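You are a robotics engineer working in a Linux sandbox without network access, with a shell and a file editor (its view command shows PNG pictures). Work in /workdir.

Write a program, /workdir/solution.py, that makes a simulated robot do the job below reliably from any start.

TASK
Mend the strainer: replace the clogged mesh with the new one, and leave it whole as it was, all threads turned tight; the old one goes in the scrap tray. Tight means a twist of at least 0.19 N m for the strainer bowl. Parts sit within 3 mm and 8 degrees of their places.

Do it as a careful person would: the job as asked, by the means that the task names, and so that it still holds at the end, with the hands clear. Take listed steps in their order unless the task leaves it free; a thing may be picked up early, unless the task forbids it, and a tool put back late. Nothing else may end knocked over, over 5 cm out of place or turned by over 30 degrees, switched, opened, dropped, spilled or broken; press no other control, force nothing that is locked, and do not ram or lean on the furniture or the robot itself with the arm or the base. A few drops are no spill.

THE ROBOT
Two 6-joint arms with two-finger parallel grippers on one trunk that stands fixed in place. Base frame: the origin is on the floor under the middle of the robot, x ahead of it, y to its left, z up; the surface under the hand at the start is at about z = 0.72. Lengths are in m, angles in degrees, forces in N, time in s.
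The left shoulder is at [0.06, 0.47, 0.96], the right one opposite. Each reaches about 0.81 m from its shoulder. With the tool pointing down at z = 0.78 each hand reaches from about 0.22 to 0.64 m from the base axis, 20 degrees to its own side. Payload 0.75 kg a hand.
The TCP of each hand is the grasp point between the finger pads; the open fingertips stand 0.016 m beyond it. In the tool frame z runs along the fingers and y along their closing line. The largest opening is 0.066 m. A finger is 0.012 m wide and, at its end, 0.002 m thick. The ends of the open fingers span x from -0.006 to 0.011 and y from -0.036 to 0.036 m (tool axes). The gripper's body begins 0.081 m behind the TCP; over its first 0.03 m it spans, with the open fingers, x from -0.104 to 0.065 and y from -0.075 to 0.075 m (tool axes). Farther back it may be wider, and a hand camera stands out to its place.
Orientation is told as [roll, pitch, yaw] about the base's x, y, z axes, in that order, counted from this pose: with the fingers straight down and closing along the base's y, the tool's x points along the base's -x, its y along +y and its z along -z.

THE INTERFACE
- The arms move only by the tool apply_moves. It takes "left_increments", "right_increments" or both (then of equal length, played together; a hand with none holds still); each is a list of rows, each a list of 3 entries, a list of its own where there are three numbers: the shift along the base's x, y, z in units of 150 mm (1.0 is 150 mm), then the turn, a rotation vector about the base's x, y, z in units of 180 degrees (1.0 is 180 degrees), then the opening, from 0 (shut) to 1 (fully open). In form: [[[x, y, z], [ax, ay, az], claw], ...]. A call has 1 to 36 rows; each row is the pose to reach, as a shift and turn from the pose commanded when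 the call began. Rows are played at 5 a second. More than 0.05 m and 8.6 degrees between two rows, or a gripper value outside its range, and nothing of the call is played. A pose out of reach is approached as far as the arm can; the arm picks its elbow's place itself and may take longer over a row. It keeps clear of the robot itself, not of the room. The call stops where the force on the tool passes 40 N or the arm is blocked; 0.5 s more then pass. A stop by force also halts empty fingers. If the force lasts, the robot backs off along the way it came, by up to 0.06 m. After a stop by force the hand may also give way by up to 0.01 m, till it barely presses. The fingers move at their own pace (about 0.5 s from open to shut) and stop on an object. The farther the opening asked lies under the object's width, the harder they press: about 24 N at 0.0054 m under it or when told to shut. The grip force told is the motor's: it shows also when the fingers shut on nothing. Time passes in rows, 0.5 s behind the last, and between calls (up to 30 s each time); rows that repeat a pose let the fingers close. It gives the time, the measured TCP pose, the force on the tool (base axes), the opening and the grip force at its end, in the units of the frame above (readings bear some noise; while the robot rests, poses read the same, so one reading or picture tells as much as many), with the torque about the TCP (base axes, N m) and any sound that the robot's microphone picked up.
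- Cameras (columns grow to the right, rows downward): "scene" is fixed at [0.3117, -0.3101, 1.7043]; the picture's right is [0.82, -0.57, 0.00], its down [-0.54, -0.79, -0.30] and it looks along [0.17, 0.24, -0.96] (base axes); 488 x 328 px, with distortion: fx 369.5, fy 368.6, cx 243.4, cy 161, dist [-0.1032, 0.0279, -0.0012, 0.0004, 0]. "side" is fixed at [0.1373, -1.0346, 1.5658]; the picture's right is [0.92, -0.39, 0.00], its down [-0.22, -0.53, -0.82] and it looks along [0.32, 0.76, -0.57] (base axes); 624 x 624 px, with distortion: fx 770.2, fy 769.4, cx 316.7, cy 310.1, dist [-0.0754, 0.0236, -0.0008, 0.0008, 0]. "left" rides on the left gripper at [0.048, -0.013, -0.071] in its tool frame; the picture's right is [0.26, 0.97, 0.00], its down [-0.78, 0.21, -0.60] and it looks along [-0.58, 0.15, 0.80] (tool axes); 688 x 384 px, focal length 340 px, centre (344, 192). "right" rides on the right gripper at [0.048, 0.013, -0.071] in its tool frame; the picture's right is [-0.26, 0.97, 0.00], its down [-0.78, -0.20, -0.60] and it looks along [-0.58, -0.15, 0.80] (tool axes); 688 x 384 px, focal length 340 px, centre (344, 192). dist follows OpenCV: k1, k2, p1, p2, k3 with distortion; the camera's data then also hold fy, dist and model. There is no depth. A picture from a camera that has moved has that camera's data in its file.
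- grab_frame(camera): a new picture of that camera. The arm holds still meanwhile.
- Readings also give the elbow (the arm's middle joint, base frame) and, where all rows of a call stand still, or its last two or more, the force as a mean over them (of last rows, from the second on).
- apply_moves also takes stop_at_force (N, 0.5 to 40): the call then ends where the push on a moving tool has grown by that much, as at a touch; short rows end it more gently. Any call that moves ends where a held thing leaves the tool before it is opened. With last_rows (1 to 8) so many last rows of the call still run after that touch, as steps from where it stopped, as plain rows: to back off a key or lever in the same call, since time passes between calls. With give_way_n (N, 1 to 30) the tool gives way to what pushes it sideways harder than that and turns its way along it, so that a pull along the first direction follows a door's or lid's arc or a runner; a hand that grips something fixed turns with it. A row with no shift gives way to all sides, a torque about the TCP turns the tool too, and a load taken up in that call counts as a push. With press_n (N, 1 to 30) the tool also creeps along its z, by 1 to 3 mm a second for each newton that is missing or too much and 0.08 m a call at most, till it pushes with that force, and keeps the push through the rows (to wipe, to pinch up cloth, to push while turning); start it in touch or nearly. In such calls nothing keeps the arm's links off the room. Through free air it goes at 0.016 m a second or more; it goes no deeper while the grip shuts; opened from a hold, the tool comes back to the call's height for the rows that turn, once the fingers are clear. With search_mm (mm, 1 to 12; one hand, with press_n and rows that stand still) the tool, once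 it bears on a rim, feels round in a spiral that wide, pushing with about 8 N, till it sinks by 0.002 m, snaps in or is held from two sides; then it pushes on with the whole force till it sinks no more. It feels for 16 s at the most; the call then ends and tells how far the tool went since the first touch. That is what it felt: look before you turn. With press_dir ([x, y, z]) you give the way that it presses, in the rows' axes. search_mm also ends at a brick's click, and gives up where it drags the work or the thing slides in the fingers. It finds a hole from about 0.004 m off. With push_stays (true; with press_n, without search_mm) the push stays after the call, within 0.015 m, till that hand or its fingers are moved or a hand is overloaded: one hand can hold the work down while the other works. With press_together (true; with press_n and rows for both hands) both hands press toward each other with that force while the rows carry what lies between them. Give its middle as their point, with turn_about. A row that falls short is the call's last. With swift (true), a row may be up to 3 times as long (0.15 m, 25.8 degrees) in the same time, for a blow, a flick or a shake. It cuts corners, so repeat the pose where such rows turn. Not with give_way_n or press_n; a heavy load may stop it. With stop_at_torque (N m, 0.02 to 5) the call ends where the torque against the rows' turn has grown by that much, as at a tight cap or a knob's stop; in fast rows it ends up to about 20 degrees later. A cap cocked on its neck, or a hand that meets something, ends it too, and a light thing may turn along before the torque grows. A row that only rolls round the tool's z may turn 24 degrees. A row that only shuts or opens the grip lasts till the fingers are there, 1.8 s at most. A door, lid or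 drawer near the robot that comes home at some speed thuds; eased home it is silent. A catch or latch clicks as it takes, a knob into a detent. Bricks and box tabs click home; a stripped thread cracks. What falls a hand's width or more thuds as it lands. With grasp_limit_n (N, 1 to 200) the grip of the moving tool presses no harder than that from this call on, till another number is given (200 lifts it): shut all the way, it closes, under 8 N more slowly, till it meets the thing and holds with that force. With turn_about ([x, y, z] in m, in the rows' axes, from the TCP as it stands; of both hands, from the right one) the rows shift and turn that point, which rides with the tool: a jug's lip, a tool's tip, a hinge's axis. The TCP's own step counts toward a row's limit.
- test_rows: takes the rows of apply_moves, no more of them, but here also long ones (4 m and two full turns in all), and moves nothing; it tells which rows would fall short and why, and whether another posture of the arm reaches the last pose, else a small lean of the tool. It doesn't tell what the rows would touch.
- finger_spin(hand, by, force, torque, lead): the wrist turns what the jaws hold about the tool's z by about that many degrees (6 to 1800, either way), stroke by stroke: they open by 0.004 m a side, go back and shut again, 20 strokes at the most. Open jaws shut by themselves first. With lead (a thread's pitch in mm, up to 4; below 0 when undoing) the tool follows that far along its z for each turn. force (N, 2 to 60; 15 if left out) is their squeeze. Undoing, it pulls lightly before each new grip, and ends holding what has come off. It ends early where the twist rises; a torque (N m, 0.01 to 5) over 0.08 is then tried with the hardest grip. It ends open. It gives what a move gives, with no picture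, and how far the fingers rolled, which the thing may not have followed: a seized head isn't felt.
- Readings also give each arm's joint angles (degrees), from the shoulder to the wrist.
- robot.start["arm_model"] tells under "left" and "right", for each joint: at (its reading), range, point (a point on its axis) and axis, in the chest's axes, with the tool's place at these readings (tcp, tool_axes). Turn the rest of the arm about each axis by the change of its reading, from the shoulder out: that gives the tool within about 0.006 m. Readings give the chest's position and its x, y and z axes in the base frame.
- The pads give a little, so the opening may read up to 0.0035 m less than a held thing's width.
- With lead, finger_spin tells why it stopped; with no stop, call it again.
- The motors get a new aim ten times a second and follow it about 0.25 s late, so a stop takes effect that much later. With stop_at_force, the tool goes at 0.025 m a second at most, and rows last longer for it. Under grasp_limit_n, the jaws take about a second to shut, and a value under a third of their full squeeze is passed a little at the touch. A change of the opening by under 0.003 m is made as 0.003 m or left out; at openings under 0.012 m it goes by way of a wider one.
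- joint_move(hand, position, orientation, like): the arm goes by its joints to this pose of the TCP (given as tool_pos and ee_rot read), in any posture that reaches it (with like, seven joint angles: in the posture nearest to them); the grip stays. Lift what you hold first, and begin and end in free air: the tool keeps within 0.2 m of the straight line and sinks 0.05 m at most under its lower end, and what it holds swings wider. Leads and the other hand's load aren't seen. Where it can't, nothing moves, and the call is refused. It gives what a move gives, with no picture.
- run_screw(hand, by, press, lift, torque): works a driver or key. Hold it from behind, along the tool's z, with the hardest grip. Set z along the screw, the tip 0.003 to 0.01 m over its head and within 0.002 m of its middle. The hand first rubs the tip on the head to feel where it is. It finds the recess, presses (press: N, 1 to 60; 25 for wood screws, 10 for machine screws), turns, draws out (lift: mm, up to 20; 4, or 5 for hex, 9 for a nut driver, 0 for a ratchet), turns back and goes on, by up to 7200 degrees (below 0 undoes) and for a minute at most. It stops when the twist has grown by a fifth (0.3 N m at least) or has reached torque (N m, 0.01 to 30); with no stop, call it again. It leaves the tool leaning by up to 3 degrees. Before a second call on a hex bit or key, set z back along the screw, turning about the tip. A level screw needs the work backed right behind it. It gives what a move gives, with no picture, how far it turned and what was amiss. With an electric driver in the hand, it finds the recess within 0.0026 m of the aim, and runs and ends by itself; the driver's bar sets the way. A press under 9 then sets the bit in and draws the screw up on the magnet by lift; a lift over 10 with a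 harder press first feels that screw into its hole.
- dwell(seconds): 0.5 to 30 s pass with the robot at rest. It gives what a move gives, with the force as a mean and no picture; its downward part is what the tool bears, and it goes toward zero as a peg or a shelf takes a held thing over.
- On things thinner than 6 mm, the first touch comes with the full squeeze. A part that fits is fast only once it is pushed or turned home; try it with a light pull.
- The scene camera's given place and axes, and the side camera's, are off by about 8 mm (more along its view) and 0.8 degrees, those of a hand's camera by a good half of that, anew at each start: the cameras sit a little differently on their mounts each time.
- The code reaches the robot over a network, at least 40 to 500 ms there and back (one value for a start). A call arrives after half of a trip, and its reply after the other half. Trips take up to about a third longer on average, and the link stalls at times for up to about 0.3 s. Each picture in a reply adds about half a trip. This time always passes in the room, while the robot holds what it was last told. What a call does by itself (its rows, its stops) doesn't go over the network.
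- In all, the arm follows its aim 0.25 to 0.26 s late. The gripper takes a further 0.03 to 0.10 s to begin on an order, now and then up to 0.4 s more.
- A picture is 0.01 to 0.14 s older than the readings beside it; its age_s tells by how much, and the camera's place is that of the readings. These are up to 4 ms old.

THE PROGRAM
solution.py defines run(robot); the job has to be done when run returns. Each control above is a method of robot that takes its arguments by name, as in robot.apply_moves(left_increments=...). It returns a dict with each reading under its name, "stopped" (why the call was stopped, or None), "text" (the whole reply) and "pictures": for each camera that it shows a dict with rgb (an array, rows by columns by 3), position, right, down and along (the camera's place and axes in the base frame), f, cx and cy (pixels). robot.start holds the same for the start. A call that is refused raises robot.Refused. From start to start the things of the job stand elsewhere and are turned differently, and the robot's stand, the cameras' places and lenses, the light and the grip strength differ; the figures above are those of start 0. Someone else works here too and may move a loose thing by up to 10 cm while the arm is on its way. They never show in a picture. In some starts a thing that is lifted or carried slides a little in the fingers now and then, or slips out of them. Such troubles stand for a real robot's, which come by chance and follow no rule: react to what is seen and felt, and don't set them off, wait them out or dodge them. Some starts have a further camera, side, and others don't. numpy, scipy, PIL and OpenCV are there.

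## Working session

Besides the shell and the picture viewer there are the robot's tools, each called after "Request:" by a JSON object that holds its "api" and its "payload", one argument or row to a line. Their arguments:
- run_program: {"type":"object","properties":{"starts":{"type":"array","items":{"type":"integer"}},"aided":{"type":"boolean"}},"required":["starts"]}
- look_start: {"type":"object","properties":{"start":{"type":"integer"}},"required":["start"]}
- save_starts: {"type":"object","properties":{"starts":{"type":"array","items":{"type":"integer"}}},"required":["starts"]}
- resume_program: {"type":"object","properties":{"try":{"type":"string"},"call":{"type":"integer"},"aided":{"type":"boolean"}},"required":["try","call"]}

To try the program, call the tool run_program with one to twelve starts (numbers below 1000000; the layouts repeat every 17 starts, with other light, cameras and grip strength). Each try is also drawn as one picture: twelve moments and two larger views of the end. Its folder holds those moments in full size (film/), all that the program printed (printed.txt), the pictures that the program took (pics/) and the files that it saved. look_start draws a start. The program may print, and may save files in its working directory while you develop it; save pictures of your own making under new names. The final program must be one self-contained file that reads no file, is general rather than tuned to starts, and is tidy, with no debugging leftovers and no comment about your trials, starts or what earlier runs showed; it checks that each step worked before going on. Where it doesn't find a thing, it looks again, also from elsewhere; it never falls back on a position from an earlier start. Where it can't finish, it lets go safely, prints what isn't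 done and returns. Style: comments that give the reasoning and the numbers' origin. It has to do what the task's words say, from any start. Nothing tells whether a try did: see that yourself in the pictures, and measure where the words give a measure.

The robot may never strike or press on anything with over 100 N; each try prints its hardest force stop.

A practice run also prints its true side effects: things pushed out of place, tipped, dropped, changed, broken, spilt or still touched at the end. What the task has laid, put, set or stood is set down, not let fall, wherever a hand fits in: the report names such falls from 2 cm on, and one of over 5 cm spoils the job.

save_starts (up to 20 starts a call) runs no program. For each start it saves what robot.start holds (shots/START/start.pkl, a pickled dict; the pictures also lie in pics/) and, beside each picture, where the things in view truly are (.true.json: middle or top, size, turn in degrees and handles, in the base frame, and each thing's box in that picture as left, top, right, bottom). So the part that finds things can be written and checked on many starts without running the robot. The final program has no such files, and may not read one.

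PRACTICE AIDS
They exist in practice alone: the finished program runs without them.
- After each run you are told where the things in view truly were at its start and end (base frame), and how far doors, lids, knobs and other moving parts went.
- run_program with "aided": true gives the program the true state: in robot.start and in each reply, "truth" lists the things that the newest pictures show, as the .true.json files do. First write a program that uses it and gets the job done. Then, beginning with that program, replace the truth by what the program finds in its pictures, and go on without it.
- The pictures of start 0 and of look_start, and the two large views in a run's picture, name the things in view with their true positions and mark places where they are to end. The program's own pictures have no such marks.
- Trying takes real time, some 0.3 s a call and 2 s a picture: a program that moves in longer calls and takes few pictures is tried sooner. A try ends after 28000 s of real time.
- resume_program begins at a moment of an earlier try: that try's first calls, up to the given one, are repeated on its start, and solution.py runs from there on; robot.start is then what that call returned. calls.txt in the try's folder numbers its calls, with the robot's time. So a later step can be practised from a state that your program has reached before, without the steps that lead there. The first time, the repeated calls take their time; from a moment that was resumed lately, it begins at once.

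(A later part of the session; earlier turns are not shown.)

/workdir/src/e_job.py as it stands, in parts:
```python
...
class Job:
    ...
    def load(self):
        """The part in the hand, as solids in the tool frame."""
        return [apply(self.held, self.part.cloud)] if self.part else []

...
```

```bash
cd /workdir; grep -n "" runs/035_start241/printed.txt | grep -v "twist\|STROKES" | cut -c1-170 | awk -F: '$1>120' | head -170
```

```text
121:    go c128 t389 move [100.1 -113.0 891.9] miss [0.6 0.9 2.1] F [2.8 1.1 0.4] w 0.0659 st 0.520 lag [0.0 -1.5 -0.2] 
122:    go c129 t395 move [18.0 -262.4 920.2] miss [1.3 -0.3 3.4] F [1.5 1.2 -2.0] w 0.0659 st 0.317 lag [0.1 -0.9 -0.2] 
123:look#27 c130 survey right 189/193 ok chg [-1.0 -0.8 -1.1] stand [-0.5 1.0] true [-0.0 0.0] -90.0
124:  tray True [68.0 -248.0] true [70.0 -250.0]
125:PLAN clogged mesh right lean 0 roll -160 tilt 0 spot [68.0 -248.0 736.0]
126:    go c131 t403 move [-1.8 -1.7 875.8] miss [-1.4 -1.3 -1.8] F [-2.7 -3.5 -2.6] w 0.0659 st 0.503 lag [0.1 -1.3 -0.7] 
127:look#28 c132 approach right 159/159 ok chg [0.1 0.6 0.5] stand [-0.5 1.0] true [-0.0 0.0] -90.0
128:  track clogged mesh True 0.87 at [-1.1 1.3 815.1] tilt 0 err [-1.1 1.3 0.1] truetilt 0
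129:    go c133 t407 move [-2.4 -1.4 824.2] miss [-0.7 -1.1 -2.0] F [-1.1 -1.3 -0.6] w 0.0659 st 0.493 lag [0.0 -1.3 -0.6] 
130:    go c134 t410 move [-2.4 -1.4 824.2] miss [-0.3 -0.2 -0.7] F [0.0 -0.9 -0.8] w 0.0659 st 0.493 lag [0.1 -1.3 -0.4] 
131:    go c135 t412 move [-2.4 -1.4 824.2] miss [0.9 1.0 -0.0] F [3.7 4.3 -0.3] w 0.0659 st 0.493 lag [-0.0 -1.3 -0.4] 
132:    go c136 t414 move [-2.4 -1.4 824.2] miss [0.1 -0.3 0.7] F [-5.4 -5.1 -1.5] w 0.0659 st 0.493 lag [0.1 -1.3 -0.3] 
133:    go c137 t416 move [-2.4 -1.4 824.2] miss [1.0 0.4 0.6] F [-1.0 -1.4 -0.7] w 0.0659 st 0.493 lag [0.1 -1.2 -0.4] 
134:  shut 0.0278
135:    go c139 t420 move [-1.4 -1.2 838.7] miss [-0.5 0.2 -3.3] F [5.6 4.3 -0.7] w 0.0278 st 0.495 lag [0.0 -1.7 -0.2] 
136:    go c140 t423 move [-1.4 -1.2 855.1] miss [-0.3 -0.8 -3.1] F [2.6 2.7 -0.4] w 0.0278 st 0.498 lag [0.0 -1.7 -0.2] 
137:look#29 c141 take right 103/103 ok chg [-0.3 0.6 -0.0] stand [-0.5 1.0] true [-0.0 0.0] -90.0
138:  feel clogged mesh slid 0.7 share 0.85 at [-1.4 -0.0 842.6] tilt 1 err [-0.4 1.0 -0.4] truetilt 1
139:    go c143 t432 move [66.9 -248.8 800.3] miss [-0.1 -0.1 1.0] F [-4.0 -1.1 -0.6] w 0.0278 st 0.436 lag [0.1 -1.1 -0.3] 
140:look#30 c144 bring right 26/26 ok chg [0.2 -0.8 0.4] stand [-0.5 0.9] true [-0.0 0.0] -90.0
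141:  feel clogged mesh slid 0.1 share 0.82 at [68.1 -248.9 792.4] tilt 0 err [0.1 0.1 0.4] truetilt 1
142:  tray True [68.0 -252.0] true [70.0 -250.0]
143:    go c145 t436 move [66.9 -248.9 784.2] miss [-0.2 0.3 0.5] F [-2.1 -1.1 -2.1] w 0.0278 st 0.435 lag [0.1 -1.2 -0.2] 
144:    go c146 t438 move [66.9 -248.9 775.2] miss [1.3 0.9 3.8] F [3.1 0.5 6.6] w 0.0278 st 0.435 lag [-0.0 -0.7 0.1] 
145:    go c148 t444 move [68.3 -247.9 830.0] miss [-2.0 0.3 -2.5] F [-1.0 0.8 -1.3] w 0.0656 st 0.440 lag [0.0 -1.3 -0.4] 
146:look#31 c149 let_go right 43/43 ok chg [-0.1 -0.2 0.2] stand [-0.5 0.9] true [-0.0 0.0] -90.0
147:  track clogged mesh True 0.68 at [69.0 -247.1 769.9] tilt 0 err [0.0 -0.1 0.9] truetilt 0
148:    go c150 t448 move [66.2 -247.8 860.4] miss [-0.2 0.4 -1.8] F [0.9 1.1 -1.1] w 0.0656 st 0.445 lag [0.1 -1.4 -0.1] 
149:    go c151 t455 move [-105.4 -372.6 990.6] miss [-1.0 1.1 -1.4] F [1.3 -0.2 -0.9] w 0.0656 st 0.339 lag [-0.0 -0.7 -0.5] 
150:    go c153 t464 move [38.4 299.2 920.0] miss [-0.1 -0.3 -2.3] F [-0.1 0.7 -0.7] w 0.0659 st 0.420 lag [-0.1 -1.4 -0.1] 
151:look#32 c154 survey left 122/126 ok chg [-1.2 0.4 -0.8] stand [-0.5 -1.8] true [-0.0 0.0] -90.0
152:  track new mesh True 0.54 at [81.6 260.7 764.4] tilt 0 err [-0.4 -0.3 -0.6] truetilt 0
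153:PLAN new mesh left lean 48 roll 153 tilt 0 spot [-0.5 -1.8 782.0]
154:    go c155 t470 move [77.4 267.4 821.5] miss [-0.2 1.4 -1.9] F [0.5 0.7 -0.7] w 0.0659 st 0.407 lag [0.0 -1.5 -0.3] 
155:look#33 c156 approach left 61/63 ok chg [0.4 0.2 0.1] stand [-0.5 -2.0] true [-0.0 0.0] -90.0
156:  track new mesh True 0.68 at [81.7 259.7 765.3] tilt 0 err [-0.3 -1.3 0.3] truetilt 0
157:    go c157 t474 move [77.5 266.4 769.5] miss [1.8 -0.1 1.3] F [1.8 -1.6 -2.7] w 0.0659 st 0.411 lag [-0.1 -1.4 -0.2] 
158:    go c158 t476 move [77.5 266.4 769.5] miss [-1.0 1.0 -1.0] F [-1.2 1.8 -0.6] w 0.0659 st 0.411 lag [-0.1 -1.3 -0.5] 
159:    go c159 t478 move [77.5 266.4 769.5] miss [0.2 0.6 0.3] F [-1.1 1.1 -0.5] w 0.0659 st 0.411 lag [-0.1 -1.2 -0.5] 
160:  shut 0.0278
161:    go c161 t483 move [78.2 267.4 783.8] miss [1.9 0.1 -0.6] F [2.8 -3.2 -1.9] w 0.0278 st 0.409 lag [-0.2 -1.5 -0.2] 
162:    go c162 t485 move [79.2 267.4 791.5] miss [1.8 0.8 -0.9] F [2.1 -1.6 -2.0] w 0.0278 st 0.409 lag [-0.1 -1.5 -0.2] 
163:INJECT drop new mesh take [85.6 261.6 753.5]
164:look#34 c165 take left 37/38 ok chg [0.0 0.5 -0.4] stand [-0.6 -2.0] true [-0.0 0.0] -90.0
165:  feel new mesh SLID 20.4 share 0.69 at [85.3 262.4 765.9] tilt 0 err [-0.7 -0.6 0.9] truetilt 0
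166:Trying again: the new mesh has slid in the fingers.
167:    go c167 t494 move [80.8 268.6 830.3] miss [0.6 0.5 0.4] F [-1.6 -0.3 -0.4] w 0.0659 st 0.408 lag [-0.0 -1.3 -0.4] 
168:    go c168 t498 move [81.4 269.1 860.4] miss [1.5 -0.6 1.7] F [1.2 -1.9 -0.1] w 0.0659 st 0.409 lag [-0.1 -1.3 -0.1] 
169:    go c169 t503 move [41.5 300.6 920.0] miss [0.5 0.9 -0.7] F [1.7 -0.8 -0.5] w 0.0659 st 0.423 lag [-0.0 -1.3 -0.4] 
170:look#35 c170 survey left 129/133 ok chg [-0.1 -0.1 0.5] stand [-0.6 -2.9] true [-0.0 0.0] -90.0
171:  track new mesh True 0.6 at [85.3 263.1 765.2] tilt 0 err [0.3 0.1 0.2] truetilt 0
172:PLAN new mesh left lean 48 roll -152 tilt 0 spot [-0.6 -2.9 782.0]
173:    go c173 t526 move [77.7 265.6 822.3] miss [-0.3 1.1 -1.4] F [-1.2 1.3 -1.0] w 0.0659 st 0.409 lag [-0.0 -1.5 -0.3] 
174:look#36 c174 approach left 78/80 ok chg [0.4 0.0 0.5] stand [-0.5 -2.9] true [-0.0 0.0] -90.0
175:  track new mesh True 0.72 at [84.7 262.9 765.6] tilt 0 err [-0.3 -0.1 0.6] truetilt 0
176:    go c175 t530 move [77.1 265.3 769.8] miss [-0.5 -0.6 0.3] F [-2.5 1.2 0.0] w 0.0659 st 0.413 lag [-0.1 -1.4 -0.4] 
177:    go c176 t533 move [77.1 265.3 769.8] miss [0.5 -0.2 0.5] F [0.0 0.4 -1.7] w 0.0659 st 0.413 lag [-0.0 -1.5 -0.1] 
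178:  shut 0.0273
179:    go c178 t537 move [77.9 264.3 784.9] miss [-0.5 0.3 -0.5] F [0.7 -0.2 -1.1] w 0.0273 st 0.412 lag [-0.1 -1.5 -0.1] 
180:    go c179 t540 move [77.9 264.3 800.9] miss [0.3 -0.3 0.4] F [2.6 -1.1 -0.6] w 0.0273 st 0.410 lag [-0.1 -1.5 -0.1] 
181:look#37 c180 take left 81/85 ok chg [0.5 0.3 0.0] stand [-0.4 -2.9] true [-0.0 0.0] -90.0
182:  feel new mesh slid 0.7 share 0.82 at [85.6 262.1 797.7] tilt 1 err [-0.4 0.1 1.7] truetilt 1
183:    go c181 t548 move [8.1 45.4 854.8] miss [-0.3 1.5 -3.2] F [-1.0 1.6 -1.2] w 0.0273 st 0.530 lag [-0.1 -2.1 -0.1] 
184:look#38 c182 bring left 82/82 ok chg [0.1 -2.6 -1.0] stand [-0.4 -2.6] true [-0.0 0.0] -90.0
185:  feel new mesh slid 0.2 share 0.93 at [13.9 40.4 846.9] tilt 1 err [-1.1 -2.6 -0.1] truetilt 1
186:    go c183 t552 move [-5.9 2.0 849.5] miss [-0.6 0.6 -0.1] F [1.1 -3.2 -1.6] w 0.0273 st 0.554 lag [-0.1 -1.9 -0.4] 
187:look#39 c184 bring left 113/113 ok chg [0.4 0.2 -0.7] stand [-0.4 -2.5] true [-0.0 0.0] -90.0
188:  feel new mesh slid 0.2 share 0.81 at [-0.5 -1.9 845.1] tilt 0 err [-0.5 -2.9 -0.9] truetilt 1
189:    go c185 t555 move [-6.1 2.1 848.7] miss [-0.0 0.6 -1.6] F [-0.4 -0.4 -1.5] w 0.0273 st 0.554 lag [-0.1 -2.1 -0.2] 
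190:    go c186 t557 move [-6.1 2.1 848.7] miss [0.5 0.1 0.8] F [1.7 -4.8 -1.0] w 0.0273 st 0.554 lag [-0.0 -2.0 -0.0] 
191:    go c187 t559 move [-6.1 2.1 848.7] miss [-0.1 1.7 -2.3] F [-0.3 2.6 -1.5] w 0.0273 st 0.554 lag [-0.0 -1.9 -0.7] 
192:    go c188 t561 move [-6.1 2.1 848.7] miss [0.6 0.7 0.1] F [2.5 -7.2 -2.2] w 0.0273 st 0.554 lag [-0.1 -1.9 -0.4] 
193:    go c189 t564 move [-6.1 2.1 839.6] miss [-0.3 0.3 -2.1] F [1.5 -4.5 -1.8] w 0.0273 st 0.554 lag [-0.0 -1.9 -0.6] 
194:look#40 c190 insert left 111/112 ok chg [0.0 0.2 0.1] stand [-0.4 -2.5] true [-0.0 0.0] -90.0
195:  feel new mesh slid 0.3 share 0.90 at [-0.8 -2.0 834.0] tilt 0 err [-0.8 -2.0 -0.0] truetilt 1
196:    go c191 t567 move [-6.0 2.1 837.5] miss [-0.4 0.5 -2.6] F [-1.9 6.4 -1.6] w 0.0273 st 0.554 lag [0.0 -2.0 -0.6] 
197:    go c192 t569 move [-6.0 2.1 837.5] miss [-0.3 -0.9 -0.1] F [2.0 -6.3 -0.9] w 0.0273 st 0.554 lag [-0.1 -2.0 -0.1] 
198:    go c193 t572 move [-6.0 2.1 837.5] miss [0.5 -1.3 3.4] F [-0.8 -0.3 -1.1] w 0.0273 st 0.554 lag [-0.0 -1.9 -0.2] 
199:    go c194 t574 move [-6.0 2.1 837.5] miss [0.4 -0.5 1.9] F [-0.5 3.0 -1.4] w 0.0273 st 0.554 lag [0.1 -1.9 -0.2] 
200:    go c195 t578 move [-6.0 2.1 819.5] miss [2.0 -1.9 14.0] F [-2.7 7.4 6.5] w 0.0273 st 0.554 lag [-0.0 -0.8 -0.2] 
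201:look#41 c196 insert left 100/100 ok chg [-0.2 0.1 -0.0] stand [-0.4 -2.5] true [-0.0 0.0] -90.0
202:  feel new mesh slid 0.6 share 0.93 at [1.9 -5.5 829.7] tilt 1 err [-0.1 -3.5 -1.3] truetilt 3
203:    go c197 t581 move [-6.6 3.2 839.6] miss [0.3 0.8 0.7] F [1.8 -4.1 -1.6] w 0.0273 st 0.548 lag [0.0 -1.8 -0.4] 
204:look#42 c198 insert left 104/104 ok chg [0.5 -0.1 -0.1] stand [-0.4 -2.5] true [-0.0 0.0] -90.0
205:  feel new mesh slid 1.5 share 0.91 at [-0.3 -1.0 836.8] tilt 1 err [-0.3 -2.0 -0.2] truetilt 1
206:    go c199 t584 move [-6.0 2.4 837.1] miss [-1.2 0.6 -2.0] F [-0.7 3.9 -1.1] w 0.0273 st 0.547 lag [-0.1 -1.9 -0.5] 
207:    go c200 t586 move [-6.0 2.4 837.1] miss [1.5 0.1 2.1] F [0.3 -0.4 -1.8] w 0.0273 st 0.547 lag [0.1 -1.7 -0.3] 
208:    go c201 t588 move [-6.0 2.4 837.1] miss [-0.3 0.8 -1.3] F [0.2 -0.9 -0.6] w 0.0273 st 0.547 lag [-0.1 -1.8 -0.3] 
209:    go c202 t591 move [-6.0 2.4 837.1] miss [0.7 0.3 0.1] F [2.1 -6.7 -1.7] w 0.0273 st 0.547 lag [-0.0 -1.9 -0.4] 
210:    go c203 t595 move [-6.0 2.4 819.1] miss [-0.3 -0.3 1.3] F [1.1 -2.8 -2.1] w 0.0273 st 0.548 lag [-0.0 -1.7 -0.5] 
211:look#43 c204 insert left 97/98 ok chg [0.2 0.1 0.3] stand [-0.3 -2.4] true [-0.0 0.0] -90.0
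212:  feel new mesh slid 0.2 share 0.89 at [-0.4 -2.7 817.5] tilt 0 err [-0.4 -2.7 -0.5] truetilt 0
213:    go c205 t598 move [-6.0 2.5 816.1] miss [0.2 -0.6 3.0] F [-1.9 7.1 0.6] w 0.027 st 0.548 lag [0.0 -1.6 -0.4] 
214:    go c207 t603 move [-5.9 1.7 871.7] miss [0.9 -0.5 1.6] F [2.3 -7.3 -0.5] w 0.0659 st 0.549 lag [0.0 -1.8 -0.3] 
215:look#44 c208 let_go left 204/204 ok chg [-0.8 -0.8 0.4] stand [-0.3 -2.4] true [-0.0 0.0] -90.0
216:  track new mesh True 0.92 at [-0.9 -3.0 815.0] tilt 0 err [-0.9 -3.0 -0.0] truetilt 0
217:    go c209 t606 move [-5.9 0.3 889.6] miss [0.5 -0.9 0.5] F [2.5 -6.1 0.0] w 0.0659 st 0.551 lag [0.1 -2.0 -0.2] 
218:    go c213 t633 move [-102.7 629.9 993.5] miss [0.9 -1.0 1.3] F [-2.1 -0.6 -2.9] w 0.0659 st 0.342 lag [-0.1 -0.5 -0.5] 
219:    go c214 t640 move [54.9 -139.9 920.2] miss [-0.5 0.3 -1.9] F [2.8 0.1 -0.3] w 0.0656 st 0.387 lag [0.0 -1.4 -0.3] 
220:look#45 c215 survey right 147/148 ok chg [-0.2 -1.5 -0.0] stand [-0.3 -1.4] true [-0.0 0.0] -90.0
221:  track plug True 1.0 at [99.5 -116.6 745.6] tilt 0 err [-0.5 -1.6 1.6] truetilt 0
222:PLAN plug right lean 0 roll -160 tilt 0 spot [-0.3 -1.4 840.0]
223:    go c216 t646 move [97.4 -118.8 786.1] miss [1.6 -0.4 -1.1] F [7.5 3.5 -1.7] w 0.0656 st 0.505 lag [0.1 -1.7 -0.1] 
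224:look#46 c217 approach right 15/20 ok chg [0.8 0.0 -0.2] stand [-0.2 -1.4] true [-0.0 0.0] -90.0
225:  track plug True 1.0 at [100.3 -116.1 745.3] tilt 0 err [0.3 -1.1 1.3] truetilt 0
226:    go c218 t650 move [98.2 -118.2 762.8] miss [0.2 0.3 -0.2] F [-3.2 -1.8 -0.9] w 0.0656 st 0.504 lag [-0.0 -1.6 -0.4] 
227:    go c219 t652 move [98.2 -118.2 762.8] miss [0.3 -1.1 0.1] F [-1.6 -1.7 -0.1] w 0.0656 st 0.504 lag [0.1 -1.7 -0.1] 
228:    go c220 t654 move [98.2 -118.2 762.8] miss [1.7 -0.8 0.6] F [1.9 0.7 -0.1] w 0.0656 st 0.504 lag [0.1 -1.7 -0.1] 
229:    go c221 t656 move [98.2 -118.2 762.8] miss [-0.5 0.2 0.8] F [0.0 1.1 -1.2] w 0.0656 st 0.504 lag [0.0 -1.7 -0.3] 
230:    go c222 t659 move [98.2 -118.2 762.8] miss [0.2 -0.0 1.0] F [-2.7 -1.6 -2.0] w 0.0656 st 0.504 lag [0.1 -1.7 -0.2] 
231:  shut 0.0135
232:    go c224 t663 move [98.4 -118.1 778.0] miss [0.6 1.2 0.9] F [3.0 2.2 -1.4] w 0.0135 st 0.505 lag [0.1 -1.6 -0.1] 
233:    go c225 t666 move [98.7 -117.5 786.5] miss [1.1 0.7 0.4] F [4.4 1.8 -0.5] w 0.0135 st 0.505 lag [0.1 -1.8 0.1] 
234:INJECT drop plug take [102.1 -114.5 756.9]
235:Trying again: the plug slipped out of the fingers.
236:    go c229 t675 move [99.5 -116.6 826.8] miss [1.2 0.7 3.4] F [2.4 1.7 -0.2] w 0.0659 st 0.509 lag [0.1 -1.5 -0.0] 
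237:    go c230 t678 move [100.7 -115.8 892.6] miss [-0.1 0.8 3.8] F [0.9 0.0 0.5] w 0.0659 st 0.522 lag [0.0 -1.3 -0.2] 
238:    go c231 t683 move [54.4 -142.4 920.2] miss [-0.1 0.5 3.8] F [0.3 -0.3 -0.9] w 0.0659 st 0.386 lag [0.1 -1.1 -0.3] 
239:look#47 c232 survey right 151/151 ok chg [-1.3 1.4 0.2] stand [-0.3 0.2] true [-0.0 0.0] -90.0
240:  search plug merit 1.00 at [100.5 -113.4 745.9] tilt 0 err [-0.5 -0.4 1.9] truetilt 0
241:    go c233 t691 move [33.7 -95.8 928.5] miss [-0.3 -1.1 0.6] F [-2.2 -2.2 -2.5] w 0.0659 st 0.396 lag [0.2 -1.2 -0.3] 
242:look#48 c234 survey right 166/166 ok chg [-0.6 0.7 -0.5] stand [-0.5 0.2] true [-0.0 0.0] -90.0
243:  FOUND plug at [100.1 -112.3 746.4] tilt 0 err [-0.9 0.7 2.4] truetilt 0
244:PLAN plug right lean 0 roll 160 tilt 0 spot [-0.5 0.2 840.0]
245:    go c238 t717 move [97.1 -112.6 786.9] miss [-1.0 -0.1 -1.2] F [-4.2 -1.9 -0.6] w 0.0659 st 0.508 lag [0.0 -1.4 -0.4] 
246:look#49 c239 approach right 54/59 ok chg [2.9 -0.9 0.6] stand [-0.3 0.8] true [-0.0 0.0] -90.0
247:  track plug True 1.0 at [102.8 -113.1 745.3] tilt 0 err [1.8 -0.1 1.3] truetilt 0
248:    go c240 t720 move [99.8 -113.5 762.8] miss [-0.9 0.1 0.1] F [-2.4 -1.7 -0.6] w 0.0659 st 0.506 lag [-0.0 -1.3 -0.3] 
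249:    go c241 t722 move [99.8 -113.5 762.8] miss [-1.3 -0.5 -2.1] F [2.4 1.9 -1.4] w 0.0659 st 0.506 lag [0.1 -1.5 -0.3] 
250:    go c242 t725 move [99.8 -113.5 762.8] miss [1.7 0.7 -0.4] F [5.4 1.7 -0.3] w 0.0659 st 0.506 lag [0.1 -1.5 -0.1] 
251:    go c243 t727 move [99.8 -113.5 762.8] miss [0.2 0.0 0.0] F [1.1 1.1 0.2] w 0.0659 st 0.506 lag [0.0 -1.5 -0.4] 
252:  shut 0.0135
253:    go c245 t732 move [100.2 -113.2 777.0] miss [0.6 0.9 0.6] F [-1.6 -0.7 -1.0] w 0.0135 st 0.506 lag [0.1 -1.7 -0.2] 
254:    go c246 t734 move [100.2 -113.2 793.0] miss [-0.5 -0.4 -1.0] F [-2.1 -2.3 -0.5] w 0.0135 st 0.507 lag [0.1 -1.8 -0.4] 
255:look#50 c247 take right 35/46 ok chg [0.1 -0.1 0.1] stand [-0.3 0.8] true [-0.0 0.0] -90.0
256:  feel plug slid 0.2 share 1.00 at [102.9 -113.2 774.6] tilt 0 err [1.9 -0.2 0.6] truetilt 1
257:    go c248 t740 move [31.2 -38.4 885.0] miss [0.4 0.6 1.1] F [1.2 1.8 -1.2] w 0.0135 st 0.503 lag [-0.0 -1.7 -0.1] 
258:look#51 c249 bring right 57/57 ok chg [-1.1 0.7 -0.4] stand [-0.3 0.8] true [-0.0 0.0] -90.0
259:  feel plug slid 0.4 share 0.94 at [33.5 -35.9 868.5] tilt 0 err [0.5 2.1 0.5] truetilt 1
260:    go c250 t744 move [-3.3 -0.7 897.5] miss [-0.2 -0.5 -0.5] F [-2.7 -3.2 -3.5] w 0.0135 st 0.505 lag [0.1 -1.7 -0.3] 
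261:look#52 c251 bring right 72/72 ok chg [-0.0 0.0 -0.2] stand [-0.3 0.8] true [-0.0 0.0] -90.0
262:  feel plug slid 0.1 share 1.00 at [-0.5 0.3 879.6] tilt 0 err [0.5 2.3 0.6] truetilt 1
263:    go c252 t746 move [-3.2 -0.7 896.8] miss [0.0 -0.1 0.6] F [1.3 1.0 0.2] w 0.0135 st 0.505 lag [0.2 -1.5 -0.1] 
264:    go c253 t749 move [-3.2 -0.7 882.7] miss [-0.0 -0.1 1.7] F [-0.7 -1.2 -0.1] w 0.0135 st 0.502 lag [0.1 -1.3 -0.3] 
265:look#53 c254 insert right 67/67 ok chg [-0.4 0.4 0.2] stand [-0.3 0.8] true [-0.0 0.0] -90.0
266:  feel plug slid 0.1 share 0.97 at [-0.6 1.1 867.4] tilt 0 err [0.4 2.1 0.4] truetilt 1
267:    go c255 t752 move [-3.4 -0.7 880.7] miss [-0.8 0.8 -1.2] F [-0.7 -0.4 -2.2] w 0.0135 st 0.501 lag [-0.0 -1.6 -0.3] 
268:    go c256 t754 move [-3.4 -0.7 880.7] miss [0.7 -1.0 -0.4] F [3.9 4.9 0.4] w 0.0135 st 0.501 lag [0.2 -1.6 -0.0] 
269:    go c257 t756 move [-3.4 -0.7 880.7] miss [-0.9 1.7 0.3] F [0.0 1.5 -1.3] w 0.0135 st 0.501 lag [-0.0 -1.4 -0.4] 
270:    go c258 t758 move [-3.4 -0.7 880.7] miss [-1.2 0.7 -1.4] F [-1.6 -1.7 -1.6] w 0.0135 st 0.501 lag [0.1 -1.5 -0.3] 
271:    go c259 t762 move [-3.4 -0.7 862.7] miss [1.2 2.1 7.4] F [3.1 3.0 10.9] w 0.0135 st 0.497 lag [0.1 -0.9 0.4] 
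272:look#54 c260 insert right 63/63 ok chg [0.2 -0.6 -0.2] stand [-0.3 0.8] true [-0.0 0.0] -90.0
273:  feel plug slid 0.4 share 0.94 at [0.9 2.3 852.7] tilt 0 err [-0.1 1.3 -0.3] truetilt 1
274:    go c261 t764 move [-3.2 -0.5 867.7] miss [0.7 1.0 2.3] F [-2.2 -3.0 0.9] w 0.0135 st 0.497 lag [0.1 -1.4 0.2] 
275:    go c263 t769 move [-2.5 0.6 893.1] miss [0.2 0.3 -1.1] F [0.7 -0.5 -0.9] w 0.0659 st 0.504 lag [0.1 -1.5 -0.3] 
276:look#55 c264 let_go right 114/114 ok chg [0.1 -0.5 0.1] stand [-0.3 0.8] true [-0.0 0.0] -90.0
277:  track plug True 0.95 at [0.3 1.7 853.3] tilt 0 err [0.3 1.7 1.3] truetilt 0
278:    go c265 t772 move [-2.2 0.4 906.8] miss [0.2 0.2 -1.0] F [4.0 4.8 0.6] w 0.0659 st 0.508 lag [0.0 -1.8 0.1] 
279:    go c268 t794 move [-40.6 -160.0 920.2] miss [1.0 1.3 4.2] F [-0.2 0.1 0.1] w 0.0659 st 0.300 lag [0.0 -0.8 0.0] 
280:look#56 c269 survey right 185/185 ok chg [0.7 0.2 -0.8] stand [-0.4 1.0] true [-0.0 0.0] -90.0
281:  track bowl True 0.71 at [0.3 -133.7 779.6] tilt 0 err [-0.7 -0.7 3.6] truetilt 0
282:PLAN bowl right lean 0 roll -160 tilt 0 spot [-0.4 1.0 792.5]
283:    go c270 t798 move [-1.6 -136.0 851.8] miss [-1.8 -0.4 -0.0] F [-4.4 -3.3 -1.1] w 0.0659 st 0.417 lag [0.0 -1.1 -0.3] 
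284:look#57 c271 approach right 95/95 ok chg [-0.9 -0.9 0.8] stand [-0.5 1.0] true [-0.0 0.0] -90.0
285:  track bowl True 0.9 at [2.3 -131.5 777.3] tilt 0 err [1.3 1.5 1.3] truetilt 0
286:    go c272 t803 move [0.4 -133.8 793.1] miss [0.0 0.7 1.2] F [-0.8 0.2 -0.3] w 0.0659 st 0.412 lag [-0.1 -1.1 0.0] 
287:    go c273 t805 move [0.4 -133.8 793.1] miss [0.1 -0.3 0.8] F [-0.5 -0.9 -0.4] w 0.0659 st 0.412 lag [0.1 -1.2 0.1] 
288:    go c274 t807 move [0.4 -133.8 793.1] miss [-0.1 -0.6 0.1] F [0.0 -0.8 -0.6] w 0.0659 st 0.412 lag [0.0 -1.1 -0.1] 
289:  shut 0.0489
290:    go c276 t812 move [-0.5 -134.5 807.5] miss [-1.2 -0.7 -1.9] F [1.4 0.8 -1.2] w 0.0489 st 0.413 lag [-0.1 -1.4 -0.0] 
```

```bash
cd /workdir; grep -n "" runs/035_start241/printed.txt | grep -v "twist\|STROKES" | cut -c1-170 | awk -F: '$1>290' | head -90
```

```text
291:    go c277 t814 move [-0.5 -134.5 823.5] miss [-2.1 -1.9 -2.9] F [0.4 0.6 -2.1] w 0.0489 st 0.415 lag [0.0 -1.4 -0.2] 
292:look#58 c278 take right 68/74 ok chg [0.1 0.3 -0.1] stand [-0.5 1.0] true [-0.0 0.0] -90.0
293:  feel bowl slid 1.2 share 0.63 at [-0.9 -133.8 803.6] tilt 1 err [0.1 1.2 -0.4] truetilt 1
294:    go c279 t818 move [-2.5 -136.1 855.9] miss [-0.4 0.3 -2.0] F [4.7 3.8 -0.7] w 0.0489 st 0.420 lag [-0.0 -1.5 -0.1] 
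295:INJECT drop bowl bring [-2.1 -133.7 792.8]
296:Trying again: the bowl slipped out of the fingers.
297:    go c283 t826 move [-2.8 -136.3 894.1] miss [-0.0 -0.2 0.1] F [-0.4 0.1 -0.9] w 0.0659 st 0.431 lag [0.0 -1.1 -0.3] 
298:    go c284 t831 move [-46.2 -164.7 920.2] miss [1.1 0.3 3.0] F [1.7 0.6 0.5] w 0.0659 st 0.295 lag [0.0 -0.8 0.1] 
299:look#59 c285 survey right 184/186 ok chg [0.3 0.4 -0.3] stand [-0.5 1.0] true [-0.0 0.0] -90.0
300:  search bowl merit 0.81 at [-3.8 -136.3 779.4] tilt 0 err [-0.8 -1.3 3.4] truetilt 0
301:    go c286 t836 move [-71.6 -123.0 962.0] miss [0.7 -5.4 -2.6] F [1.4 -0.6 -5.0] w 0.0659 st 0.320 lag [2.3 -0.7 -0.6]  right hand out of reach, approached as far as
302:look#60 c287 survey right 159/179 ok chg [0.3 -0.4 0.3] stand [-0.5 0.6] true [-0.0 0.0] -90.0
303:  FOUND bowl at [-4.8 -134.4 779.7] tilt 0 err [-1.8 0.6 3.7] truetilt 0
304:PLAN bowl right lean 0 roll 159 tilt 0 spot [-0.5 0.6 792.5]
305:    go c290 t860 move [-7.8 -134.9 851.9] miss [0.3 -2.9 1.1] F [2.5 0.9 -0.2] w 0.0659 st 0.415 lag [1.2 -0.3 -0.9] 
306:look#61 c291 approach right 115/115 ok chg [0.1 -0.3 0.9] stand [-0.4 0.7] true [-0.0 0.0] -90.0
307:  track bowl True 0.78 at [-0.8 -136.2 778.5] tilt 0 err [2.2 -1.2 2.5] truetilt 0
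308:    go c292 t864 move [-3.8 -136.7 794.3] miss [0.2 -0.9 1.5] F [0.3 1.2 -0.9] w 0.0659 st 0.408 lag [0.9 -0.2 -1.0] 
309:    go c293 t867 move [-3.8 -136.7 794.3] miss [-0.5 -0.8 0.2] F [1.2 -0.3 -1.5] w 0.0659 st 0.408 lag [1.0 -0.3 -1.0] 
310:    go c294 t869 move [-3.8 -136.7 794.3] miss [-0.4 -0.4 0.3] F [-2.4 -1.7 -1.2] w 0.0659 st 0.408 lag [1.1 -0.3 -1.1] 
311:  shut 0.0489
312:    go c296 t873 move [-4.1 -136.6 808.9] miss [0.1 3.3 0.5] F [1.4 1.7 -1.7] w 0.0489 st 0.408 lag [0.9 -0.4 -0.7] 
313:    go c297 t876 move [-4.1 -136.6 824.9] miss [1.7 3.3 1.6] F [3.1 1.7 -1.0] w 0.0489 st 0.410 lag [0.9 -0.3 -0.7] 
314:look#62 c298 take right 63/63 ok chg [0.3 -0.5 0.3] stand [-0.3 0.8] true [-0.0 0.0] -90.0
315:  feel bowl slid 2.7 share 0.56 at [0.8 -132.9 808.5] tilt 2 err [1.8 -0.9 0.5] truetilt 1
316:    go c299 t879 move [-2.2 -133.8 834.9] miss [0.1 3.4 -0.5] F [3.2 3.8 -1.4] w 0.0489 st 0.412 lag [0.9 -0.4 -0.9] 
317:INJECT drop bowl bring [0.6 -126.9 771.8]
318:Trying again: the bowl slipped out of the fingers.
319:    go c303 t887 move [0.8 -130.4 882.3] miss [0.4 4.6 0.7] F [-0.1 0.4 -1.0] w 0.0659 st 0.422 lag [1.0 -0.4 -0.7] 
320:    go c306 t909 move [-41.9 -159.6 920.2] miss [2.1 3.3 5.6] F [-1.0 -0.3 0.8] w 0.0659 st 0.300 lag [1.9 -0.4 0.3] 
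321:look#63 c307 survey right 179/196 ok chg [-0.5 1.1 -0.7] stand [-0.3 1.2] true [-0.0 0.0] -90.0
322:  search bowl merit 0.68 at [-3.1 -110.6 779.0] tilt 0 err [-0.1 -1.6 3.0] truetilt 0
323:    go c308 t915 move [-71.5 -100.7 961.6] miss [-1.8 2.2 4.5] F [-0.3 -1.1 -0.3] w 0.0659 st 0.331 lag [1.9 0.2 -0.3] 
324:look#64 c309 survey right 182/208 ok chg [0.3 -0.0 -0.3] stand [-0.3 0.5] true [-0.0 0.0] -90.0
325:  FOUND bowl at [-4.1 -108.4 778.3] tilt 0 err [-1.1 0.6 2.3] truetilt 0
326:PLAN bowl right lean 0 roll -130 tilt 0 spot [-0.3 0.5 792.5]
327:    go c310 t921 move [-4.4 -111.4 850.5] miss [-5.2 3.8 -3.6] F [-3.9 -2.6 -3.0] w 0.0659 st 0.426 lag [1.0 -1.1 0.2] 
328:look#65 c311 approach right 74/75 ok chg [-1.0 -1.2 0.6] stand [-0.4 0.4] true [-0.0 0.0] -90.0
329:  track bowl True 0.79 at [-2.5 -106.8 777.0] tilt 0 err [0.5 2.2 1.0] truetilt 0
330:    go c312 t926 move [-2.8 -109.8 792.8] miss [-4.4 1.0 -2.6] F [-5.0 -3.3 -1.2] w 0.0659 st 0.422 lag [1.2 -1.0 0.1] 
331:    go c313 t928 move [-2.8 -109.8 792.8] miss [-5.4 0.8 -2.7] F [-1.7 -2.2 -1.4] w 0.0659 st 0.422 lag [1.2 -1.1 0.1] 
332:    go c314 t930 move [-2.8 -109.8 792.8] miss [-6.0 0.3 -2.2] F [1.9 2.1 -0.6] w 0.0659 st 0.422 lag [1.1 -1.1 0.1] 
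333:    go c315 t933 move [-2.8 -109.8 792.8] miss [-5.7 0.6 -1.1] F [-3.0 -2.1 -1.2] w 0.0659 st 0.422 lag [1.1 -1.1 0.1] 
334:    go c316 t935 move [-2.8 -109.8 792.8] miss [-5.7 0.5 0.7] F [-4.1 -2.7 -0.8] w 0.0659 st 0.422 lag [1.2 -1.0 0.1] 
335:  shut 0.0481
336:    go c318 t939 move [-8.5 -109.0 808.2] miss [-4.2 1.9 0.9] F [5.2 2.4 0.0] w 0.0481 st 0.423 lag [1.2 -1.2 0.7] 
337:    go c319 t943 move [-8.5 -109.0 859.2] miss [-4.4 2.1 0.9] F [4.6 4.1 -0.9] w 0.0481 st 0.432 lag [1.2 -1.2 0.7] 
338:look#66 c320 take right 36/36 ok chg [0.0 -0.1 -0.0] stand [-0.4 0.4] true [-0.0 0.0] -90.0
339:  feel bowl slid 4.0 share 0.54 at [-13.1 -105.5 841.2] tilt 3 err [-0.1 1.5 -2.8] truetilt 0
340:    go c321 t946 move [-13.0 -107.0 888.3] miss [-4.1 1.2 0.4] F [5.4 3.6 0.3] w 0.0481 st 0.441 lag [1.2 -1.2 0.7] 
341:    go c322 t950 move [-7.6 -60.0 935.6] miss [-5.9 2.2 -2.5] F [6.2 4.4 0.1] w 0.0481 st 0.483 lag [1.1 -1.6 0.7] 
342:look#67 c323 bring right 51/55 ok chg [0.2 -0.0 0.3] stand [-0.4 0.5] true [-0.0 0.0] -90.0
343:  feel bowl slid 2.0 share 0.58 at [-12.9 -55.5 916.2] tilt 3 err [1.1 2.5 0.2] truetilt 0
344:    go c324 t955 move [-1.6 -2.2 947.2] miss [-5.5 1.3 -1.8] F [3.7 4.3 0.3] w 0.0481 st 0.521 lag [1.1 -1.8 1.0] 
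345:look#68 c325 bring right 68/68 ok chg [-1.3 0.3 -0.3] stand [-0.4 0.5] true [-0.0 0.0] -90.0
346:  feel bowl slid 1.5 share 0.59 at [-7.4 2.5 929.2] tilt 1 err [-0.4 3.5 0.2] truetilt 1
347:    go c326 t958 move [-1.9 -2.6 945.2] miss [-7.6 0.5 -0.7] F [0.4 0.3 0.2] w 0.0481 st 0.522 lag [0.9 -1.5 0.5] 
348:    go c327 t960 move [-1.9 -2.6 945.2] miss [-4.0 0.7 2.0] F [4.9 4.5 1.4] w 0.0481 st 0.522 lag [1.2 -1.7 0.9] 
349:    go c328 t962 move [-1.9 -2.6 945.2] miss [-6.8 -0.3 0.6] F [0.4 -0.1 -1.7] w 0.0481 st 0.522 lag [1.1 -1.8 0.8] 
350:    go c329 t964 move [-1.9 -2.6 945.2] miss [-6.7 -0.2 0.1] F [4.1 4.0 0.5] w 0.0481 st 0.522 lag [1.0 -1.8 0.8] 
351:    go c330 t970 move [-1.9 -2.6 863.1] miss [-6.1 -0.4 1.6] F [1.8 0.8 -1.6] w 0.0478 st 0.499 lag [1.0 -1.4 0.5] 
352:look#69 c331 insert right 83/91 ok chg [0.3 -0.2 -0.5] stand [-0.4 0.5] true [-0.0 0.0] -90.0
353:  feel bowl slid 4.5 share 0.43 at [-6.5 -1.1 848.3] tilt 4 err [0.5 2.9 -2.7] truetilt 3
354:    go c332 t973 move [-1.9 -2.8 860.8] miss [-5.9 -1.9 0.1] F [3.9 3.3 -0.1] w 0.0478 st 0.489 lag [1.1 -1.4 0.6] 
355:    go c333 t975 move [-1.9 -2.8 860.8] miss [-5.8 -0.7 -0.7] F [5.4 3.7 -0.2] w 0.0478 st 0.489 lag [1.0 -1.6 0.6] 
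356:    go c334 t978 move [-1.9 -2.8 860.8] miss [-5.7 -0.5 0.3] F [2.3 1.8 -1.4] w 0.0478 st 0.489 lag [1.0 -1.6 0.5] 
357:    go c335 t980 move [-1.9 -2.8 860.8] miss [-5.9 -0.2 0.4] F [0.4 0.4 -1.2] w 0.0478 st 0.489 lag [1.0 -1.5 0.5] 
358:    go c336 t984 move [-1.9 -2.8 842.8] miss [-3.9 1.4 13.0] F [-1.2 -1.8 8.6] w 0.0478 st 0.485 lag [1.0 -0.2 0.8] 
359:look#70 c337 insert right 68/68 ok chg [0.1 -0.1 -0.3] stand [-0.5 0.5] true [-0.0 0.0] -90.0
360:  feel bowl slid 0.0 share 0.38 at [-4.6 2.1 840.0] tilt 1 err [0.4 3.1 -2.0] truetilt 1
361:    go c338 t986 move [-2.0 -2.8 850.3] miss [-4.7 1.1 5.3] F [-0.2 -0.9 0.8] w 0.0478 st 0.486 lag [0.9 -0.9 0.6] 
362:    go c340 t992 move [-7.0 -1.4 910.1] miss [-6.0 0.2 -1.0] F [5.7 5.3 0.9] w 0.0659 st 0.500 lag [1.0 -1.7 0.7] 
363:look#71 c341 let_go right 144/152 ok chg [0.3 0.3 -0.1] stand [-0.5 0.6] true [-0.0 0.0] -90.0
364:  track bowl False 0.21 at [-0.5 0.6 836.7] tilt 0 err [8.5 2.6 -1.3] truetilt 9
365:Trying again: the bowl did not stay as it was put.
366:    go c343 t997 move [-13.2 -1.7 949.1] miss [-5.9 -0.4 2.1] F [-1.5 -1.3 -1.5] w 0.0659 st 0.513 lag [1.0 -1.4 0.6] 
367:    go c344 t1002 move [-35.7 -37.7 920.2] miss [-5.9 -0.5 3.3] F [1.8 1.7 0.0] w 0.0659 st 0.373 lag [1.5 -0.7 -0.1] 
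368:look#72 c345 survey right 189/193 ok chg [0.3 -0.1 -0.5] stand [-0.8 0.2] true [-0.0 0.0] -90.0
369:  track bowl False 0.18 at [-0.8 0.2 836.7] tilt 0 err [8.2 2.2 -1.3] truetilt 9
370:PLAN bowl right lean 0 roll -100 tilt 0 spot [-0.8 0.2 792.5]
371:    go c346 t1009 move [-5.6 -2.8 911.2] miss [-7.1 0.9 2.3] F [-4.9 -5.9 -2.1] w 0.0659 st 0.508 lag [0.8 -1.5 1.0] 
372:look#73 c347 approach right 147/155 ok chg [-0.9 0.0 1.1] stand [-0.8 0.9] true [-0.0 0.0] -90.0
373:  track bowl False 0.32 at [-7.3 0.5 839.0] tilt 0 err [1.7 2.5 1.0] truetilt 9
374:Trying again: the bowl is not where it was.
375:    go c349 t1014 move [-13.5 -1.7 955.1] miss [-4.0 -1.3 1.7] F [-0.8 -0.7 -1.4] w 0.0659 st 0.524 lag [0.8 -1.8 1.2] 
376:    go c350 t1020 move [-42.2 -38.1 920.2] miss [-5.7 -0.2 2.5] F [2.9 2.1 -0.6] w 0.0659 st 0.368 lag [1.3 -0.8 0.1] 
377:look#74 c351 survey right 189/193 ok chg [0.7 0.2 -1.0] stand [-0.8 1.0] true [-0.0 0.0] -90.0
378:  track bowl False 0.19 at [-7.3 0.6 839.0] tilt 0 err [1.7 2.6 1.0] truetilt 9
379:  search bowl merit 0.39 at [-126.2 124.1 744.4] tilt 92 err [-117.2 126.1 -93.6] truetilt 9
380:    go c352 t1026 move [8.6 78.6 920.2] miss [-8.9 1.3 0.5] F [0.7 0.9 0.6] w 0.0659 st 0.481 lag [1.0 -1.1 -0.4] 
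```

```bash
cd /workdir; python3 - <<'E'
import pickle,glob
L=pickle.load(open('runs/035_start241/log.pkl','rb'))
for k,kw,r in L[285:286]: print(k,r['text'][:1500]); print(r.keys())
import re,collections
C=collections.Counter()
for d in sorted(glob.glob('runs/0[23]*')):
    try: L=pickle.load(open(d+'/log.pkl','rb'))
    except Exception: continue
    for i,(k,kw,r) in enumerate(L):
        t=r.get('text','')
        if 'out of reach' in t or 'fall short' in t or 'fell short' in t: print(d,i,k,[l[:200] for l in t.split('\n') if 'reach' in l or 'short' in l])
E
grep -h "STOP" runs/0[23]*/printed.txt | cut -c1-260 | tail -20
```

```text
apply_moves time_s: 835.6
left_tool_pos: [0.3126, 0.5043, 0.9941]
left_ee_rot: [-2.4, 0.9, 165.8]
left_contact_force: [-0.3, 0.5, 1.0]
left_moment: [-0.03, 0.01, 0.0]
left_gripper_width: 0.0659
left_gripper_force: 0.0
left_joint angles: [-6.2, -19.3, 0.0, 122.6, -2.0, 74.9, 160.0]
left_elbow: [0.017, 0.4649, 1.2629]
right_tool_pos: [0.3449, -0.258, 0.9589]
right_ee_rot: [15.5, 22.9, -121.6]
right_contact_force: [1.4, -0.6, -5.0]
right_moment: [0.16, -0.11, 0.03]
right_gripper_width: 0.0659
right_gripper_force: 0.2
right_joint angles: [41.3, -12.0, 0.0, 127.5, -13.3, 39.0, 174.5]
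right_elbow: [0.0569, -0.473, 1.266]
right hand out of reach, approached as far as the arm can: row 10 (row 10: joint 6 at its end (1 is at the shoulder); short by 0.003 m and 1.0 degrees)
right joints allow a turn about the tool's z of: [0.0, -350.0]
chest position: [-0.0, -0.0, 0.9601]
chest axes: [[1.0, 0.0, 0.0], [0.0, 1.0, 0.0], [0.0, 0.0, 1.0]]
dict_keys(['stopped', 'text', 'time_s', 'left_tool_pos', 'left_ee_rot', 'left_contact_force', 'left_moment', 'left_gripper_width', 'left_gripper_force', 'left_joint angles', 'left_elbow', 'right_tool_pos', 'right_ee_rot', 'right_contact_force', 'right_moment', 'right_gripper_width', 'right_gripper_force', 'right_joint angles', 'right_elbow', 'right hand out of reach, approached as far as the arm can', "right joints allow a turn about the tool's z of", 'chest position', 'chest axes', 'truth'])
runs/024_start111 19 apply_moves ['right hand out of reach, approached as far as the arm can: row 9 (row 9: joint 6 at its end (1 is at the shoulder); short by 0.003 m and 5.0 degrees)']
runs/024_start111 23 apply_moves ['right hand out of reach, approached as far as the arm can: row 9 (row 9: joint 6 at its end (1 is at the shoulder); short by 0.002 m and 8.0 degrees)']
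runs/024_start111 24 apply_moves ['right hand out of reach, approached as far as the arm can: row 1 (row 1: joint 6 at its end (1 is at the shoulder); short by 0.002 m and 7.0 degrees)']
runs/035_start239 193 apply_moves ['left hand out of reach, approached as far as the arm can: row 5 (row 5: joint 6 at its end (1 is at the shoulder); short by 0.011 m and 2.0 degrees)']
runs/035_start241 285 apply_moves ['right hand out of reach, approached as far as the arm can: row 10 (row 10: joint 6 at its end (1 is at the shoulder); short by 0.003 m and 1.0 degrees)']
    go c231 t671 bring [0.5 145.2 860.6] miss [-1.3 -0.0 -2.8] F [-4.1 2.1 -0.5] w 0.0 st 0.470 lag [-0.1 -0.9 -0.6] STOP stopped in row 8 (left hand): the held thing left the tool; the commanded pose is now the measured one
    go c172 t456 main [-0.0 -75.3 941.0] miss [1.2 -0.4 1.3] F [2.7 1.1 0.0] w 0.0 st 0.471 lag [-0.0 -1.4 -0.2] STOP stopped in row 9 (right hand): the held thing left the tool; the commanded pose is now the measured one
    go c177 t546 take [4.4 141.6 854.0] miss [1.2 1.3 -0.4] F [-2.5 0.3 -0.9] w 0.0 st 0.490 lag [-0.3 -1.3 -0.7] STOP stopped in row 5 (left hand): the held thing left the tool; the commanded pose is now the measured one
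    go c229 t646 move [-57.3 -106.7 760.0] miss [15.0 31.5 74.9] F [-0.5 1.6 3.6] w 0.0653 st 0.460 lag [-0.3 -0.0 0.2] STOP stopped in row 12 (right hand): the force on the tool passed its limit at 40 N (the readings are from after the stop); the commanded po
    go c147 t415 move [-1.0 -134.7 859.2] miss [-1.3 0.6 -2.1] F [1.6 1.4 1.0] w 0.0 st 0.471 lag [-0.1 -0.8 0.5] STOP stopped in row 20 (right hand): the held thing left the tool; the commanded pose is now the measured one
```

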